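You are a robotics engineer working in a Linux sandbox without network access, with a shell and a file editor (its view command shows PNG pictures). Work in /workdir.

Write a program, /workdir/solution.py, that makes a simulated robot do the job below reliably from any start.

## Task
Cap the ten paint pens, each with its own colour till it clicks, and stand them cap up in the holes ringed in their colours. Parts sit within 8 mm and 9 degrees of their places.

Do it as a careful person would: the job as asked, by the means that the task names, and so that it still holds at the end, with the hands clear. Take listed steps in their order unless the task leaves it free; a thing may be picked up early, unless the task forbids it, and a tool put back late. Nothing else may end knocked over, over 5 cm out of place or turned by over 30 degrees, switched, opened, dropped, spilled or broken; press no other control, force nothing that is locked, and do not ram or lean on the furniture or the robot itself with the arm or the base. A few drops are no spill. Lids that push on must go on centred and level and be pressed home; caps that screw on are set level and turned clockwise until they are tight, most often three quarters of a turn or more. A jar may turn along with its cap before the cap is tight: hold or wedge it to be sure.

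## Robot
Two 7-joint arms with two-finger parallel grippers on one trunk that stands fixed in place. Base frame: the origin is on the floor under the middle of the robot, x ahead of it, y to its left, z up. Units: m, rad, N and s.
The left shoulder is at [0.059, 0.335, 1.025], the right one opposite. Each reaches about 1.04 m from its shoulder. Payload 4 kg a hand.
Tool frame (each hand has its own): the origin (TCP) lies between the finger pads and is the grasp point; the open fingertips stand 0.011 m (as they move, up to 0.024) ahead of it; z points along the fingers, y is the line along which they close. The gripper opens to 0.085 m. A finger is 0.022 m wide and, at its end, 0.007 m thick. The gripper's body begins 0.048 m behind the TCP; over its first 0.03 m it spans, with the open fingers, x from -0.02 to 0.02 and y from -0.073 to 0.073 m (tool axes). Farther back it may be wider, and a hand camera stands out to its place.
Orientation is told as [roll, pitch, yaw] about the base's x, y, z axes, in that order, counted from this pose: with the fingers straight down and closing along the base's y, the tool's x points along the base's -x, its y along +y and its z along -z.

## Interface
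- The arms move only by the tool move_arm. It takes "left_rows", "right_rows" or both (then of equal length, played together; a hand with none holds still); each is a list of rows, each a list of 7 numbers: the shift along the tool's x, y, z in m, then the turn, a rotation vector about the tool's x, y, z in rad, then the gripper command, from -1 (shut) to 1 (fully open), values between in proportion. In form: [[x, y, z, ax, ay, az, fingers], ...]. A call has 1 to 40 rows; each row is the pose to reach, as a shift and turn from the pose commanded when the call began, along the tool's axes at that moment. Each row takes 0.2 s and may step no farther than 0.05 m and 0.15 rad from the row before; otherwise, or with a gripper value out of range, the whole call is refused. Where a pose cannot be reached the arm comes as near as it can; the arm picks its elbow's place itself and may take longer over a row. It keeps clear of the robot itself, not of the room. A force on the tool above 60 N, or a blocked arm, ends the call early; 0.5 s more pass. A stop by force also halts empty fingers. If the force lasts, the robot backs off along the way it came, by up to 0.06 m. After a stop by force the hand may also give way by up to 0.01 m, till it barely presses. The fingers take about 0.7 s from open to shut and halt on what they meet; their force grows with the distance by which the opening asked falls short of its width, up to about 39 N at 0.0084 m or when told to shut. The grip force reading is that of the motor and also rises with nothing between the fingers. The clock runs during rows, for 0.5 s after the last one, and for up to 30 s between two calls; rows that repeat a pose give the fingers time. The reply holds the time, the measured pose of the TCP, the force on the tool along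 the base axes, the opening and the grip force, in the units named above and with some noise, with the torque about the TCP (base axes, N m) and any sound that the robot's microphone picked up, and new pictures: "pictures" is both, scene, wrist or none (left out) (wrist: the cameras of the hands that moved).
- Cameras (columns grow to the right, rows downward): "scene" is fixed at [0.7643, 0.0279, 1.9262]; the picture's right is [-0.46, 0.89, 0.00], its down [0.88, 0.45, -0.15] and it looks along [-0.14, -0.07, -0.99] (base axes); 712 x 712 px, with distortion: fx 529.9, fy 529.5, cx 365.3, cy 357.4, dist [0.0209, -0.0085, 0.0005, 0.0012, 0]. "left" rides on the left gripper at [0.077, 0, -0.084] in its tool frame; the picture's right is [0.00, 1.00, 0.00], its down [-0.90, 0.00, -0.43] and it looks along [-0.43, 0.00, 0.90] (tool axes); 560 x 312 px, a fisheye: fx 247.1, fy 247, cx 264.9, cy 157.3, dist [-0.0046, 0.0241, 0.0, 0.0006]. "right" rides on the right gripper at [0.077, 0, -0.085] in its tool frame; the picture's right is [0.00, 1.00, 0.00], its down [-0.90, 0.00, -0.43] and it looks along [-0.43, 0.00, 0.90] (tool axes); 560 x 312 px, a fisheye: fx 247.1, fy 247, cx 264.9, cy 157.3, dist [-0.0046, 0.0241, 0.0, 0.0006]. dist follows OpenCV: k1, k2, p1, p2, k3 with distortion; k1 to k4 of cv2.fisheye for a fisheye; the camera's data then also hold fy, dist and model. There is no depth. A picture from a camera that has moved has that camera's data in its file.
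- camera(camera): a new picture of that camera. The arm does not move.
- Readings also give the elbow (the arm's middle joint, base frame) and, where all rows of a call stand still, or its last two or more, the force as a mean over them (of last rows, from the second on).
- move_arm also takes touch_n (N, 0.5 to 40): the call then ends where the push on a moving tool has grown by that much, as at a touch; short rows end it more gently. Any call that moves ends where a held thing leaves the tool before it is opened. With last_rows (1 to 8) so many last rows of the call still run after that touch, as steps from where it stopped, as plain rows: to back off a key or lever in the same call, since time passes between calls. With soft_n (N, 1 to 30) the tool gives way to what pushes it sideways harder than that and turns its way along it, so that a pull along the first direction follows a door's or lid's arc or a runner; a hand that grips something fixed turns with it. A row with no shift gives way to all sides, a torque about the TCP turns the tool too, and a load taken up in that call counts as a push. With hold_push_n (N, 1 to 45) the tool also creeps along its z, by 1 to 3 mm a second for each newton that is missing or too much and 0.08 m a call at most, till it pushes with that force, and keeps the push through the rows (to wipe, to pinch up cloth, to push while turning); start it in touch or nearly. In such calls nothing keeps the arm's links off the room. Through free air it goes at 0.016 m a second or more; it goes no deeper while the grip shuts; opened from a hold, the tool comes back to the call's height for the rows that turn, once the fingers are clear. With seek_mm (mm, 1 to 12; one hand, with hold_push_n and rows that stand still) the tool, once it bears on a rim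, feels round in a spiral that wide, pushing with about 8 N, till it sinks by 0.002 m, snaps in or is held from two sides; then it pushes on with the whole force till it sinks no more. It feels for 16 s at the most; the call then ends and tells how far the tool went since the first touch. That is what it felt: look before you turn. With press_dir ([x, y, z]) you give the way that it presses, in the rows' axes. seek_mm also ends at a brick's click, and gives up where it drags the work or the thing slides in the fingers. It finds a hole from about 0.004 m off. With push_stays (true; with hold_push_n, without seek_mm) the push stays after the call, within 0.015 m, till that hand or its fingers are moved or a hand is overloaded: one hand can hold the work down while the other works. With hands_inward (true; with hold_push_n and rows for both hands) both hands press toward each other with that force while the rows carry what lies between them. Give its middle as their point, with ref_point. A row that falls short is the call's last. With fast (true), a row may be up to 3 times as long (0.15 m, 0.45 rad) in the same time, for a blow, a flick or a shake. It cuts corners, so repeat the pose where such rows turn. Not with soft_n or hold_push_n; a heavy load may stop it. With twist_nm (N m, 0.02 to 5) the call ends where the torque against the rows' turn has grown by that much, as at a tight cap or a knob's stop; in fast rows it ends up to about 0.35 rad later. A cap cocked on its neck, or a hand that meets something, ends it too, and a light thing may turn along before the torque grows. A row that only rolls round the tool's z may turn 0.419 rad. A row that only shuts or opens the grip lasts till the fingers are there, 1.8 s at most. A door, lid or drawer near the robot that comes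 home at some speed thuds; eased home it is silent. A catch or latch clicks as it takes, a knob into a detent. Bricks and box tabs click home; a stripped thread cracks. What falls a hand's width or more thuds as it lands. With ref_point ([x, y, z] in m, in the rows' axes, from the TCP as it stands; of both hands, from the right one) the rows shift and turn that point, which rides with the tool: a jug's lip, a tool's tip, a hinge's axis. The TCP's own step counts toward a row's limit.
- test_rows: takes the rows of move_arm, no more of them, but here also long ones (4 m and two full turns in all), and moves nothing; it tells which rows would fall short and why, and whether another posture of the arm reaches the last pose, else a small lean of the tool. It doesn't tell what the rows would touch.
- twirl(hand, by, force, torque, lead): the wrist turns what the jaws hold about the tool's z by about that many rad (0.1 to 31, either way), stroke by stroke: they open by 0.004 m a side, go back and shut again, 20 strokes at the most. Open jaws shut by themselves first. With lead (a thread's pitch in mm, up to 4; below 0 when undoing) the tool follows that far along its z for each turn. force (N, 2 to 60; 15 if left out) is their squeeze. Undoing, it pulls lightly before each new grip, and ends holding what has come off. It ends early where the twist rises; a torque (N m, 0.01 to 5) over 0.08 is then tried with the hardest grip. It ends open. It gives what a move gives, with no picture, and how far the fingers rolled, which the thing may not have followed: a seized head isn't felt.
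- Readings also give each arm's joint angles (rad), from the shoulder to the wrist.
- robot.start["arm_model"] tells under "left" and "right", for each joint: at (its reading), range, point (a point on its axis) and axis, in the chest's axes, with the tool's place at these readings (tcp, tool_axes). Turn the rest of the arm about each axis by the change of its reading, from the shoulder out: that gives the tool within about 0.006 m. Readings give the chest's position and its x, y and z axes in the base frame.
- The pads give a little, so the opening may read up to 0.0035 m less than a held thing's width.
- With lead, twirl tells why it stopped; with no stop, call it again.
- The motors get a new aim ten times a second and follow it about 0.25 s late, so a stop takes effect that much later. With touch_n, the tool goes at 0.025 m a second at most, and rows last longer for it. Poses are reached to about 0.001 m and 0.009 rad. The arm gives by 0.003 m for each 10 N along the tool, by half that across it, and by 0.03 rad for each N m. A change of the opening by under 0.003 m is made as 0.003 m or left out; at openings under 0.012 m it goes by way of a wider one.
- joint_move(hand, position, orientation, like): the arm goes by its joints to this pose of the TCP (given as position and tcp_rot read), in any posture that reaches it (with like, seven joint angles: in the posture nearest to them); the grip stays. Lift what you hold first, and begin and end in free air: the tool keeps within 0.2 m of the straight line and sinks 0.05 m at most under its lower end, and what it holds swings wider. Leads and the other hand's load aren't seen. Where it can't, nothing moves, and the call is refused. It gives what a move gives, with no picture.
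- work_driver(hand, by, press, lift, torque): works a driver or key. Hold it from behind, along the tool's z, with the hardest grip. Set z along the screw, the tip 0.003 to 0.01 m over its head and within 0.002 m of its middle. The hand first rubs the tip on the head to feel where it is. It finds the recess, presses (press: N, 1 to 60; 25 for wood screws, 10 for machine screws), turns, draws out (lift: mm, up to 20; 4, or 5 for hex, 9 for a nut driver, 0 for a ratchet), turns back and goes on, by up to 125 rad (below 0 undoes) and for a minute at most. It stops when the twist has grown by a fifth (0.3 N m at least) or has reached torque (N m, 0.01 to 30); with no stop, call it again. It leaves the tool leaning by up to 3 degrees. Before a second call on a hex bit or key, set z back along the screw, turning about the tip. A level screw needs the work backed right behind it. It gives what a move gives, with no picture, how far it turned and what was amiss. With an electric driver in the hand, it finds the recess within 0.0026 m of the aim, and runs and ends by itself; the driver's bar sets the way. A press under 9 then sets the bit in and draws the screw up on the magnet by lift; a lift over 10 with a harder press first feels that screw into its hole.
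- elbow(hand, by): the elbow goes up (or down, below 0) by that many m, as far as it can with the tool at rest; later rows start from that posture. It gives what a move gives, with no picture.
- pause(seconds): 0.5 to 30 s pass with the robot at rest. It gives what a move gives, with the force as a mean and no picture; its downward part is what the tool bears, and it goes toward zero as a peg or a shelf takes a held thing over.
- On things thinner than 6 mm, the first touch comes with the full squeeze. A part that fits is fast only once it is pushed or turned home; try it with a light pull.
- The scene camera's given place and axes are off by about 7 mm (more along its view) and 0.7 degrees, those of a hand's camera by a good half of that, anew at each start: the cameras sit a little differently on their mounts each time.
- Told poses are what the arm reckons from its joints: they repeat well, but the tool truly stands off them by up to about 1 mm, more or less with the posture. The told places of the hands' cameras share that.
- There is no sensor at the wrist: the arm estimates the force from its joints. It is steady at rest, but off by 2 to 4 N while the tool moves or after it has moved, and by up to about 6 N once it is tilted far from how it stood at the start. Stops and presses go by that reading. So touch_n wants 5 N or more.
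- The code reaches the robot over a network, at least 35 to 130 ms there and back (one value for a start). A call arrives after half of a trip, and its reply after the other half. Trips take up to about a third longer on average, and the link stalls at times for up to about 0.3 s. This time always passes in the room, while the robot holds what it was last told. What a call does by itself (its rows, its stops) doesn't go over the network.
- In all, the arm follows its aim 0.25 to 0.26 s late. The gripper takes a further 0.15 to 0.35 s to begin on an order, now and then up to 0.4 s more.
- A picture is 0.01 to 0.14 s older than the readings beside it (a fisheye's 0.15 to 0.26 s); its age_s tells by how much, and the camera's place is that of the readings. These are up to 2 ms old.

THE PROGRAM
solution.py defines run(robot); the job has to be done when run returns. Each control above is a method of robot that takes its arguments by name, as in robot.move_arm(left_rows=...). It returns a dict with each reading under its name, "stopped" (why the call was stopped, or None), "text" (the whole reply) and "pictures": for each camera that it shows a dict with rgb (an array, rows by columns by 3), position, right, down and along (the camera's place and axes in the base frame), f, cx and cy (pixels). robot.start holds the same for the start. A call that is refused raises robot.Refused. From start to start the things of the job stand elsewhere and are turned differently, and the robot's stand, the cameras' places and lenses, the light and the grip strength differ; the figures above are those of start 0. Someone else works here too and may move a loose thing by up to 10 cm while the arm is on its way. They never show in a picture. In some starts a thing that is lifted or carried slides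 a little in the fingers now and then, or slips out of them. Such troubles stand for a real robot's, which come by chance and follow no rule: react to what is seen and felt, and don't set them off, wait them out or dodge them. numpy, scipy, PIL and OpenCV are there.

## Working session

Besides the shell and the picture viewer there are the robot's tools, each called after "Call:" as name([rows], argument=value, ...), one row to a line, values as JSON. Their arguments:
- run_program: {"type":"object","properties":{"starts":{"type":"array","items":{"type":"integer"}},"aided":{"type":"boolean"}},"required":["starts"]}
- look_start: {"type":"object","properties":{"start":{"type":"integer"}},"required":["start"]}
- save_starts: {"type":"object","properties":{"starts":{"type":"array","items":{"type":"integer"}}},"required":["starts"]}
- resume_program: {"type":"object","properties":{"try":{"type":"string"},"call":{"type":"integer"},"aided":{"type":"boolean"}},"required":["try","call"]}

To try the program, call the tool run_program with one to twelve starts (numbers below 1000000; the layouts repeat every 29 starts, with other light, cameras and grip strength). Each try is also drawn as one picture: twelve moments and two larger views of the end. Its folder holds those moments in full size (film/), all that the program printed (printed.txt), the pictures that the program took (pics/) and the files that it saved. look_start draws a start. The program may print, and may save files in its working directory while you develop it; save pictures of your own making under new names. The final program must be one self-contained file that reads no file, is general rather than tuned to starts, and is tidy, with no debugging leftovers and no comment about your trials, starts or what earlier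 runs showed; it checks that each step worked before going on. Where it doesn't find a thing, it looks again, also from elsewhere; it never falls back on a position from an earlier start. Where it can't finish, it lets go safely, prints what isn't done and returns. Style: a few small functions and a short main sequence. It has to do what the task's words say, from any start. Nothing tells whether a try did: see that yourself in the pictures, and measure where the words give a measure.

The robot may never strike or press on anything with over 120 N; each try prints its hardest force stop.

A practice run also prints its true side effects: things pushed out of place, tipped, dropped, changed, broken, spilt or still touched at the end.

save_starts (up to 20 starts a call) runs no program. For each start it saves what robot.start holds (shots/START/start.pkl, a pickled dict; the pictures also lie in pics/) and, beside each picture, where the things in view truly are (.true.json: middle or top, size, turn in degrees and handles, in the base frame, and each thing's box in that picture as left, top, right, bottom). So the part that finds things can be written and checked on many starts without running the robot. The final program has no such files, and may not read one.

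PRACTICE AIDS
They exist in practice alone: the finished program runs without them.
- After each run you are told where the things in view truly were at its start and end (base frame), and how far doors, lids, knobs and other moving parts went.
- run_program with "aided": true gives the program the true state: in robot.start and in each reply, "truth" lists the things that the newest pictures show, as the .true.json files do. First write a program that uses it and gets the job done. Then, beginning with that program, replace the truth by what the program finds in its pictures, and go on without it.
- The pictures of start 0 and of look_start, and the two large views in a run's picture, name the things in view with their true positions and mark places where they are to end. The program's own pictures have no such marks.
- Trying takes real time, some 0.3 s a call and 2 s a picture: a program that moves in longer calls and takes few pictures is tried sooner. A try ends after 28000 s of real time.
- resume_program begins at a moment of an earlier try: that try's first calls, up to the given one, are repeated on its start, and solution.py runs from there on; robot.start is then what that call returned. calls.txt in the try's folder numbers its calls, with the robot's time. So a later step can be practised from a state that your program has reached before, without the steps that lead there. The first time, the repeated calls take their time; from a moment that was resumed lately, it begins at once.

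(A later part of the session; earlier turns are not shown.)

```bash
cd /workdir && sed -n 1,520p solution.py
```

```text
"""Caps ten paint pens and stands each in the hole ringed in its colour.

A pose is a 4x4 matrix in the base frame. A pen's x axis points to its nib, a cap's to its closed end.
"""
import contextlib
import copy
import itertools
from dataclasses import dataclass, replace

import cv2
import numpy as np
from numpy.linalg import inv, norm
from scipy.optimize import least_squares
from scipy.spatial.transform import Rotation

TABLE_Z, TRAY_FLOOR, RACK_HEIGHT, STAND_HEIGHT, HOLE_DEPTH = 0.760, 0.006, 0.021, 0.042, 0.032
PEN_R, PEN_HALF, CAP_R, CAP_HALF, CAP_SEAT = 0.0075, 0.064, 0.0085, 0.020, 0.0507
TRAY_HALF, STAND_HALF = np.array([0.090, 0.130]), np.array([0.128, 0.047])
PEGS = [(-0.064, 0.068), (0, 0.068), (0.064, 0.068), (-0.032, 0.1035), (0.032, 0.1035)]
UPPER_ARM, FOREARM, WRIST = 0.421, 0.314, 0.310
CAMERA = np.array([0.077, 0, -0.084])
SAFE_Z, REST_JOINTS = 1.05, (0, 0.6, 0, 0.8, 0, 1.7, 0)

PAINTS = {'red': (175, 38, 46), 'orange': (205, 75, 44), 'yellow': (200, 162, 24), 'green': (56, 132, 42),
          'teal': (32, 125, 100), 'blue': (40, 70, 142), 'purple': (66, 41, 86), 'pink': (190, 74, 95),
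          'brown': (76, 49, 41), 'black': (40, 40, 40)}
GROUNDS = {'cloth': (46, 48, 57), 'wood': (150, 122, 86), 'pale wood': (160, 140, 115), 'dark wood': (75, 55, 34),
           'mat': (100, 152, 112), 'white': (190, 185, 176)}
SHEENS = [('black', (32, 26, 19)), ('brown', (46, 28, 20)), ('brown', (88, 70, 67))]  # mirroring wood or a lamp
HOLES = {colour: np.array([0.046 * (i % 5) - (0.0805 if i < 5 else 0.1035), 0.023 if i < 5 else -0.023, 0])
         for i, colour in enumerate(PAINTS)}

rng = np.random.default_rng(0)


# ---------------------------------------------------------------- geometry

def place(shift=(0, 0, 0), turn=(0, 0, 0)):
    """Poses (one or many) from shifts and rotation vectors."""
    shift, turn = np.broadcast_arrays(np.asarray(shift, float), np.asarray(turn, float))
    pose = np.tile(np.eye(4), shift.shape[:-1] + (1, 1))
    pose[..., :3, :3], pose[..., :3, 3] = Rotation.from_rotvec(turn.copy()).as_matrix(), shift
    return pose


def shift(x=0.0, y=0.0, z=0.0):
    return place(np.stack(np.broadcast_arrays(x, y, z), -1))


def turn(axis, degrees):
    return place(turn=np.radians(degrees)[..., None] * np.eye(3)['xyz'.index(axis)])


def steps(pose):
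    """The shift and rotation vector of poses, side by side."""
    return np.concatenate([pose[..., :3, 3], Rotation.from_matrix(pose[..., :3, :3]).as_rotvec()], -1)


def offset(pose, others, metres, radians):
    """How far other poses lie from a pose, in units of the given shift and turn."""
    return norm(steps(inv(pose) @ others) / np.repeat((metres, radians), 3), axis=-1)


def apply(pose, points):
    return points @ np.swapaxes(pose[..., :3, :3], -1, -2) + pose[..., None, :3, 3]


def unit(v):
    return v / (norm(v, axis=-1, keepdims=True) + 1e-12)


def corners(low, high):
    return np.array(list(itertools.product(*zip(low, high))))


def rod(*rings):
    """Points round a body on the x axis, given as (x, radius) pairs."""
    angle = np.linspace(0, 2 * np.pi, 24, endpoint=False)
    return np.vstack([np.c_[np.full(24, x), r * np.cos(angle), r * np.sin(angle)] for x, r in rings])


def beads(start, end, radius):
    """A row of balls (x, y, z, radius) from start to end."""
    count = int(norm(np.subtract(end, start)) / max(0.6 * radius, 0.003)) + 2
    return np.c_[np.linspace(start, end, count), np.full(count, radius)]


def border(half, z, radius):
    x, y = half - radius
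    loop = [(x, y, z), (x, -y, z), (-x, -y, z), (-x, y, z), (x, y, z)]
    return np.vstack([beads(a, b, radius) for a, b in zip(loop, loop[1:])])


@dataclass(eq=False)
class Thing:
    kind: str
    colour: str = ''
    pose: np.ndarray = None
    misses: tuple = ()

    def __str__(self):
        return ' '.join(filter(None, ('the', self.colour, self.kind)))

    def parts(self, label_up=False):
        """Convex pieces of the thing: the colours that each shows, and points that span it."""
        paint, white = (self.colour,), ('white',)
        barrel, cap = rod((-PEN_HALF, PEN_R), (0.032, PEN_R)), rod((-CAP_HALF, CAP_R), (CAP_HALF, CAP_R))
        ends = [rod((-PEN_HALF, PEN_R), (-0.053, PEN_R)), rod((0.019, PEN_R), (0.032, PEN_R))]
        body = [*((paint, band) for band in (ends if label_up else [barrel])), (paint + white, barrel)]
        if self.kind == 'cap':
            return [(paint, cap)]
        if self.kind == 'pen':
            neck, nib = rod((0.032, 0.0066), (0.044, 0.0066), (0.055, 0.003)), rod((0.055, 0.0025), (PEN_HALF, 0.001))
            return [*body, (white, neck), (paint, nib)]
        if self.kind == 'capped pen':
            return [*body, (paint, cap + (CAP_SEAT, 0, 0))]
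        if self.kind == 'tray':
            return [(('wood', 'pale wood', 'dark wood'), corners((*-TRAY_HALF, 0), (*TRAY_HALF, 0.0095)))]
        return [((colour,), rod((0, 0.0183))[:, ::-1] + at) for colour, at in HOLES.items()]

    def pieces(self):
        """Convex pieces that cover the thing where it is."""
        if self.kind == 'stand':
            return [apply(self.pose, corners((*-STAND_HALF, -STAND_HEIGHT), (*STAND_HALF, 0)))]
        return [apply(self.pose, points) for _, points in self.parts()]

    def balls(self):
        """Balls that fill the thing where it is."""
        if self.kind == 'cap':
            balls = beads((-0.0135, 0, 0), (0.0135, 0, 0), CAP_R)
        elif self.kind == 'tray':
            outward = np.sign(self.pose[1, 3])
            pegs = [beads((x, y * outward, 0.008), (x, y * outward, 0.0175), 0.0045) for x, y in PEGS]
            racks = [beads((x, -0.12 * outward, 0.016), (x, 0.038 * outward, 0.016), 0.003) for x in (-0.051, 0.019)]
            balls = np.vstack([border(TRAY_HALF, 0.008, 0.002), *pegs, *racks])
        elif self.kind == 'stand':
            balls = np.vstack([border(STAND_HALF + 0.002, -0.007, 0.009), border(STAND_HALF + 0.002, -0.024, 0.009),
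                               border(STAND_HALF, -0.021, 0.021), border(STAND_HALF - 0.015, -0.021, 0.021)])
        else:
            balls = beads((-0.058, 0, 0), (0.054 if self.kind == 'pen' else 0.065, 0, 0), PEN_R)
        return np.c_[apply(self.pose, balls[:, :3]), balls[:, 3]]


# ---------------------------------------------------------------- seeing

def cloth_tint(tone):
    """How the tint of each pixel differs from the table cloth's, and whether it is about as dark."""
    tint = cv2.blur(tone, (5, 5)) - np.log(np.add(GROUNDS['cloth'], 12, dtype=np.float32))
    shade = tint.mean(-1, keepdims=True)
    return tint - shade, np.abs(shade[..., 0]) < 0.55


def white_balance(rgb):
    """Gains that give the table cloth its usual tint."""
    tint, dark = cloth_tint(np.log(rgb.astype(np.float32) + 12))
    cast = np.zeros(3)
    for reach in (0.10, 0.065, 0.04, 0.04):
        near = tint[dark & (norm(tint - cast, axis=-1) < reach)]
        cast = near.mean(0) if len(near) else cast
    return np.exp(-1.25 * cast).astype(np.float32)


def even_light(tone):
    """Takes out the slow drift of tint across a picture, as the cloth shows it."""
    tint, dark = cloth_tint(tone)
    cast = 0
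    for reach in (0.07, 0.04):
        cloth = (dark & (norm(tint - cast, axis=-1) < reach)).astype(np.float32)
        cast = cv2.blur(tint * cloth[..., None], (71, 71)) / (cv2.blur(cloth, (71, 71))[..., None] + 0.02)
    return tone - cast


def colour_shares(tone):
    """For each known colour, how likely each pixel is to show it, allowing for shade, gloss and grain."""
    odds = dict.fromkeys([*PAINTS, *GROUNDS], 0)
    for name, rgb in [*PAINTS.items(), *GROUNDS.items(), *SHEENS]:
        gloss = 8 if name in PAINTS else 0
        mean = np.add(rgb, 12.0 + gloss)
        shade, shine = 0.33 * np.array(rgb) / mean, (3 + 1.5 * gloss) / mean
        spread = np.outer(shade, shade) + np.outer(shine, shine) + np.diag((1.5 / mean) ** 2 + 0.028 ** 2)
        whiten = np.linalg.cholesky(inv(spread)).astype(np.float32)
        miss = (((tone - np.log(mean).astype(np.float32)) @ whiten) ** 2).sum(-1)
        odds[name] += np.linalg.det(whiten) * (1 if name in PAINTS else 2) * (1 + miss / 8) ** -5.5
    total = sum(odds.values()) + 0.15
    shares = {name: (value / total).astype(np.float32) for name, value in odds.items()}
    sides = shares['cloth'], 1 - shares['cloth'] - shares['black'] - shares['brown']
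    for name in ('black', 'brown'):  # the blurred edge between cloth and anything brighter looks like these
        shares[name] *= 1 - np.minimum(*(cv2.dilate(side, np.ones((5, 5))) for side in sides))
    return shares


def outline(points, eye, spacing):
    """Evenly spaced points on a convex piece's outline as seen from eye, with their outward normals."""
    middle = points.mean(0)
    ahead = unit(middle - eye)
    across = np.linalg.svd(ahead[None])[2][1:]
    flat = (points - eye) @ across.T / ((points - eye) @ ahead)[:, None] * norm(middle - eye)
    hull = cv2.convexHull(flat.astype(np.float32) * 1000, returnPoints=False)[:, 0]
    hull = np.r_[hull, hull[0]]
    way = np.r_[0, np.cumsum(norm(np.diff(flat[hull], axis=0), axis=1))]
    stops = np.linspace(0, way[-1], int(np.clip(way[-1] / spacing, 10, 90)), endpoint=False)
    edge = np.column_stack([np.interp(stops, way, axis) for axis in points[hull].T])
    normal = unit(np.cross(np.roll(edge, -1, 0) - np.roll(edge, 1, 0), edge - eye))
    return edge, normal * np.sign((normal * (edge - middle)).sum())


class View:
    """One picture from a hand's fisheye camera. depth tells how far one can see at each pixel, given the blockers."""

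    def __init__(self, picture, hand, blockers=()):
        self.picture, self.hand = picture, hand
        self.told = place(picture['position'])
        self.told[:3, :3] = np.column_stack([picture[axis] for axis in ('right', 'down', 'along')])
        self.rgb = cv2.GaussianBlur(picture['rgb'].astype(np.float32), (0, 0), 0.6) * hand.gain
        self.shares = colour_shares(even_light(np.log(self.rgb + 12)))
        rows, columns = np.indices(self.rgb.shape[:2])
        self.depth = np.float32(9) * (np.hypot(columns - picture['cx'], rows - picture['cy']) < 1.1 * picture['f'])
        for points in blockers:
            covered = self.cover([points])
            self.depth[covered] = self.depth[covered].clip(max=self.distance(points.mean(0)) - 0.015)

    @property
    def pose(self):
        return self.told @ self.hand.mount

    def pixels(self, points, pose=None):
        pic = self.picture
        local = apply(inv(self.pose if pose is None else pose), points)
        off_axis = norm(local[..., :2], axis=-1) + 1e-9
        angle = np.arctan2(off_axis, local[..., 2])
        bent = angle * np.polyval([*pic['dist'][::-1], 1], angle ** 2)
        return local[..., :2] * (bent / off_axis)[..., None] * (pic['f'], pic['fy']) + (pic['cx'], pic['cy'])

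    def distance(self, points):
        return norm(points - self.pose[:3, 3], axis=-1)

    def sample(self, image, points, method=cv2.INTER_LINEAR):
        return cv2.remap(image, self.pixels(points).astype(np.float32), None, method)

    def shows(self, points):
        return self.sample(self.depth, points, cv2.INTER_NEAREST) > self.distance(points)

    def share(self, looks):
        """How likely each pixel is to show one of these colours, with thin glints filled in."""
        return cv2.morphologyEx(sum(self.shares[name] for name in looks), cv2.MORPH_CLOSE, np.ones((7, 7)))

    def cover(self, pieces, margin=0):
        """The pixels that convex pieces cover."""
        covered = np.zeros(self.depth.shape, np.uint8)
        for points in pieces:
            if apply(inv(self.pose), points)[:, 2].min() > 0.005:
                edge = self.pixels(outline(points, self.pose[:3, 3], 0.002)[0])
                cv2.fillPoly(covered, [np.round(edge).astype(np.int32)], 1)
        return cv2.dilate(covered, None, iterations=margin) > 0

    def without(self, pieces, margin=0):
        """The same view with the pixels left out that convex pieces cover."""
        view = copy.copy(self)
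        view.depth = self.depth * ~self.cover(pieces, margin)
        return view


def maximise(merit, spread, rounds=10, count=100):
    """Cross-entropy search round zero; returns the best trial."""
    best, mean, scatter = np.zeros(len(spread)), np.zeros(len(spread)), np.eye(len(spread))
    for _ in range(rounds):
        trials = np.vstack([best, mean, rng.multivariate_normal(mean, scatter, count)])
        elite = trials[np.argsort(-merit(trials * spread))[:count // 7]]
        scatter = 0.2 * scatter + 0.4 * np.cov(elite.T) + 0.3 * (elite - mean).T @ (elite - mean) / len(elite)
        best, mean = elite[0], elite.mean(0)
    return best * spread


def grounds_round(looks):
    """The colours that surround a thing of these colours where it lies on the table."""
    return [name for name in GROUNDS if name not in (*looks, 'white')]


def marks_of(parts, pose, view, lying):
    """For each part in sight: layers to read, probes across its outline, their weight and whether it is all paint."""
    eye = (inv(pose) @ view.pose[:, 3])[:3]
    for looks, points in parts:
        edge, normal = outline(points, eye, 0.003)
        pixel = normal * norm(edge - eye, axis=1, keepdims=True) / view.picture['f']
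        probes = edge + np.array([-3.0, -1.0, 1.0, 3.0, 6.0])[:, None, None] * pixel
        seen = view.shows(apply(pose, probes[:4])).all(0)
        if seen.any():
            clutter = (1 - view.share(grounds_round(looks))) * (view.depth > 1) if lying else 0 * view.depth
            layers = np.dstack([np.where(view.depth > 0, view.share(looks), np.nan), clutter, np.sqrt(view.rgb)])
            yield view, layers, probes[:, seen], max(norm(eye), 0.2) ** -4, 'white' not in looks


def fit(parts, guess, views, spread, stiffness=0.005, lying=False):
    """Moves a thing from its guessed pose till its outlines meet the colour edges in the views.

    spread gives the expected error along and about the thing's axes. Returns the pose and the match, 0 to 1;
    a thing that is lying matches less amid clutter, and any thing less where little of it shows.
    """
    marks = [mark for view in views for mark in marks_of(parts, guess, view, lying)]
    if not marks:
        return guess, 0.0
    weights, painted = np.repeat([mark[3:] for mark in marks], [mark[2].shape[1] for mark in marks], 0).T
    weights = weights / max(weights.sum(), 20 * weights.max())

    def read(moves):
        poses = guess @ place(moves[:, :3], moves[:, 3:])
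        found = [view.sample(layers, apply(poses, probes.reshape(-1, 3))).reshape(len(poses), 5, -1, 5)
                 for view, layers, probes, *_ in marks]
        deep, inner, outer, far, beyond = np.concatenate(found, 2).swapaxes(0, 1)
        wide, fine = np.nan_to_num((deep - far)[..., 0]), np.nan_to_num((inner - outer)[..., 0])
        sharp = np.tanh(norm((inner - outer)[..., 2:], axis=-1) / 5)
        return 0.6 * wide + 0.4 * fine + sharp * wide.clip(0), wide * (1 - 0.7 * beyond[..., 1])

    spread = np.asarray(spread, float) + 1e-9
    move = maximise(lambda m: read(m)[0] @ weights - stiffness * ((m / spread) ** 2).sum(1), spread)
    shown = read(move[None])[1][0] * weights
    whole, paint = shown.sum(), shown @ painted * weights.sum() / (weights @ painted + 1e-9)
    return guess @ place(move[:3], move[3:]), np.sqrt(max(whole, 0) * max(paint, 0))


def from_above(views, looks, xs, ys, height):
    """A map of how much a level plane shows these colours; the nearest views count most."""
    grid = np.stack(np.meshgrid(xs, ys, [height], indexing='ij'), -1)[:, :, 0]
    weights = [view.shows(grid) / view.distance(grid) ** 4 for view in views]
    return sum(w * view.sample(view.share(looks), grid) for view, w in zip(views, weights)) / (sum(weights) + 1)


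def front_edge(views):
    """The x at which the table cloth begins."""
    xs = np.arange(0.34, 0.72, 0.003)
    cloth = from_above(views, ('cloth',), xs, np.arange(-0.55, 0.55, 0.005), TABLE_Z).mean(1)
    return xs[8 + np.convolve(cloth, np.repeat((1, -1), 8), 'valid').argmax()]


def scan(parts, views, height, low, high, yaws, count=3, cell=0.003):
    """The likeliest level poses of a thing at this height, with its middle between low and high."""
    shapes = [(looks, *outline(points, np.array([0, 0, 10.0]), 0.009)) for looks, points in parts]
    pad = int(max(norm(edge, axis=1).max() for _, edge, _ in shapes) / cell) + 5
    xs, ys = (np.arange(a - pad * cell, b + pad * cell, cell) for a, b in zip(low, high))
    maps = {looks: [from_above(views, names, xs, ys, height) for names in (looks, grounds_round(looks))]
            for looks, _ in parts}
    rows, columns = len(xs) - 2 * pad, len(ys) - 2 * pad
    scores = np.zeros((len(yaws), rows, columns), np.float32)
    for (score, yaw), (looks, edge, normal) in itertools.product(zip(scores, yaws), shapes):
        for shown, outward in zip(maps[looks], (-0.004, 0.007)):
            for i, j, _ in np.round(apply(turn('z', yaw), edge + outward * normal) / cell).astype(int) + pad:
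                score += shown[i:i + rows, j:j + columns]
    poses = []
    for _ in range(count):
        k, i, j = np.unravel_index(scores.argmax(), scores.shape)
        poses.append(shift(xs[i + pad], ys[j + pad], height) @ turn('z', yaws[k]))
        scores[:, max(i - 8, 0):i + 9, max(j - 8, 0):j + 9] = -np.inf
    return poses


# ---------------------------------------------------------------- the arms

class Setback(Exception):
    """A step did not work out; what is known of the things is up to date, so it can be tried anew."""


class Hindrance(Setback):
    """A setback that trying anew will not mend: the loads have to be laid down, and other pens go first."""


def fingertip(width):
    return 0.0245 - 0.0135 * (width / 0.085) ** 2


def hand_boxes(width, inner=None):
    """Boxes (low, high) that make up the +y half of a hand; inner takes in what the pads sweep as they shut."""
    gap, tip = width / 2, fingertip(width)
    return np.array([[(-0.011, inner or gap, tip - 0.010), (0.011, gap + 0.007, tip)],
                     [(-0.011, inner or gap, tip - 0.042), (0.011, gap + 0.013, tip - 0.007)],
                     [(-0.018, gap, -0.048), (0.018, gap + 0.034, tip - 0.042)],
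                     [(-0.020, -0.020, -0.100), (0.020, max(0.065, gap + 0.03), -0.045)],
                     [(-0.056, -0.020, -0.140), (0.040, 0.040, -0.080)],
                     [(0.040, -0.017, -0.125), (0.099, 0.018, -0.080)],
                     [(-0.080, -0.020, -0.330), (0.046, 0.046, -0.140)]])


def clearance(poses, boxes, balls):
    """For each tool pose, the least gap between the boxes, mirrored in y, and balls given as x, y, z, radius."""
    local = apply(inv(poses), balls[:, :3]).astype(np.float32)
    x, y, z = local[..., 0], np.abs(local[..., 1]), local[..., 2]
    least = np.full(len(poses), 1.0)
    for low, high in boxes.astype(np.float32):
        dx, dy, dz = (np.maximum(a - v, v - b) for a, b, v in zip(low, high, (x, y, z)))
        outside = np.sqrt(dx.clip(0) ** 2 + dy.clip(0) ** 2 + dz.clip(0) ** 2)
        gaps = outside + np.maximum(np.maximum(dx, dy), dz).clip(max=0)
        least = np.minimum(least, (gaps - balls[:, 3]).min(1, initial=1.0))
    return least


def box_corners(boxes):
    return [corners(*box) * (1, side, 1) for box in boxes for side in (1, -1)]


def over(value, limit, scale):
    return (np.maximum(value - limit, 0) / scale) ** 2


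def aim(target, distance, heading=0, tilt=0, twist=0):
    """A tool pose that points at target, tilted from straight down toward heading, the camera on the far side."""
    pointing = place(target) @ turn('z', heading) @ turn('y', -tilt) @ turn('x', 180)
    return pointing @ turn('z', twist) @ shift(z=-distance)


class Hand:
    """One arm with its gripper and camera.

    hold is its load's pose in the tool frame; shunned are poses that led to a setback.
    """

    def __init__(self, name, start):
        self.name, self.side = name, 1 if name == 'left' else -1
        self.shoulder = start['chest position'] + np.array(start['arm_model'][name]['point'][1]) @ start['chest axes']
        self.gain = white_balance(start['pictures'][name]['rgb'])
        self.mount, self.opening, self.load, self.hold, self.shunned = np.eye(4), 0.03, None, None, []
        self.read(start)

    def read(self, reply):
        position, angles, self.width, self.joints, self.elbow = (
            reply[f'{self.name}_{key}'] for key in ('position', 'tcp_rot', 'grip_width', 'joint angles', 'elbow'))
        self.pose = place(position, Rotation.from_euler('xyz', angles).as_rotvec()) @ turn('y', 180)
        if self.load:
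            self.load.pose = self.pose @ self.hold

    def take(self, thing, pose):
        """Notes that the fingers hold a thing in about this pose."""
        self.load, self.hold = thing, centred(inv(self.pose) @ pose)
        thing.pose = self.pose @ self.hold

    def station(self):
        """Where along its load the fingers hold it."""
        return (inv(self.hold) @ shift(z=TIP - 0.009))[0, 3]

    def posture(self, poses):
        """With the elbow up: the stretch from shoulder to wrist, the wrist's bend, its downward share and its roll."""
        x, z = poses[..., :3, 0], poses[..., :3, 2]
        wrist = poses[..., :3, 3] - WRIST * z - self.shoulder
        stretch, outward = norm(wrist, axis=-1), unit(wrist * (1, 1, 0))
        at_wrist = np.arccos(((stretch ** 2 + FOREARM ** 2 - UPPER_ARM ** 2) / (2 * stretch * FOREARM)).clip(-1, 1))
        slope = np.arcsin(wrist[..., 2] / stretch) - at_wrist
        ahead = (z * outward).sum(-1)
        bend = np.arccos((ahead * np.cos(slope) + z[..., 2] * np.sin(slope)).clip(-1, 1))
        droop = ahead * np.sin(slope) - z[..., 2] * np.cos(slope)
        level = outward - (ahead / (1.001 - z[..., 2]))[..., None] * (z - (0, 0, 1))
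        roll = np.arctan2((np.cross(level, x) * z).sum(-1), (level * x).sum(-1)) - 0.8 * np.cross(outward, z)[..., 2]
        return stretch, bend, droop, (roll * self.side + np.pi) % (2 * np.pi) - np.pi

    def strain(self, poses):
        """0 for easy poses, about 2 at the edge of the arm's range and far more beyond it."""
        stretch, bend, droop, roll = self.posture(poses)
        return (over(stretch, 0.66, 0.05) + over(stretch, 0.72, 0.003) + over(-stretch, -0.38, 0.05)
                + over(bend, 1.5, 0.3) + over(bend, 1.85, 0.03) + over(-droop, -0.4, 0.2)
                + over(np.abs(roll), 1.2, 1.2) + over(np.abs(roll), 2.6, 0.08)
                + sum(3 * np.exp(-offset(pose, poses, 0.15, 0.4) ** 2) for pose in self.shunned))

    def elbow_sags(self):
        sideways = unit(np.cross(self.pose[:3, 3] - WRIST * self.pose[:3, 2] - self.shoulder, (0, 0, 1)))
        return abs((self.elbow - self.shoulder) @ sideways) > 0.1

    def wound_up(self):
        """Whether the wrist is bent the wrong way, or the shoulder of an empty hand is turned right round."""
        return self.joints[5] < 0 or (abs(self.joints[0] + self.joints[2]) > np.pi and not self.load)

    def raised(self, pose, height):
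        """The pose lifted to a height, and drawn in where it would then be out of reach."""
        if height <= pose[2, 3]:
            return pose
        pose = shift(z=height - pose[2, 3]) @ pose
        wrist = pose[:3, 3] - WRIST * pose[:3, 2] - self.shoulder
        excess = norm(wrist[:2]) - np.sqrt(max(0.71 ** 2 - wrist[2] ** 2, 0))
        return place(-max(excess, 0) * unit(wrist * (1, 1, 0))) @ pose

    def legs(self, goals):
        """For each goal in turn, the poses a row apart that lead there, rolling the way the last joint can."""
        legs, last_joint = [], self.joints[6]
        for start, goal in zip([self.pose, *goals], goals):
            change = inv(start) @ goal
            swing = unit(np.cross((0, 0, 1), change[:3, 2])) * np.arccos(change[2, 2].clip(-1, 1))
            twist = steps(place(turn=-swing) @ change)[5]
            if abs(twist) + norm(swing) > 0.3:
                wanted = (self.posture(goal)[3] - last_joint) * self.side
                twist += 2 * np.pi * np.round((wanted - twist) / (2 * np.pi))
            last_joint += twist * self.side
            count = int(max(norm(change[:3, 3]) / 0.048, np.hypot(norm(swing), twist) / 0.145)) + 1
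            part = np.arange(1, count + 1)[:, None] / count
            legs.append(start @ place(part * change[:3, 3], part * swing) @ place(turn=part * (0, 0, twist)))
        return legs

    def boxes(self):
        return hand_boxes(max(self.width, self.opening))

    def pieces(self):
        return [apply(self.pose, points) for points in box_corners(hand_boxes(self.width))]

    def balls(self, pose=np.eye(4), loaded=False):
        """Balls along the edges of the hand, and through its load if asked, were the hand at this pose."""
        edges = [np.linspace(points[k], points[k + 1], 5) for points in box_corners(self.boxes()) for k in (0, 2, 4, 6)]
        balls = np.c_[apply(pose, np.vstack(edges)), np.full(5 * len(edges), 0.001)]
        return np.vstack([balls, replace(self.load, pose=pose @ self.hold).balls()]) if loaded and self.load else balls


def in_step(routes):
    """The poses of each hand, row by row, such that all hands begin each leg of their routes together."""
    legs = {hand: hand.legs(goals) for hand, goals in routes.items()}
    counts = np.max([[len(leg) for leg in way] for way in legs.values()], 0)
    return {hand: np.concatenate([leg[np.arange(count).clip(max=len(leg) - 1)] for leg, count in zip(way, counts)])
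            for hand, way in legs.items()}


def as_rows(hand, moves):
    """The argument that has a hand make these shifts and turns."""
    return {hand.name + '_rows': np.c_[moves, np.full(len(moves), hand.opening / 0.0425 - 1)].tolist()}


def unwrapped(moves):
    """The same moves, with rotation vectors that go on past half a turn instead of flipping."""
```

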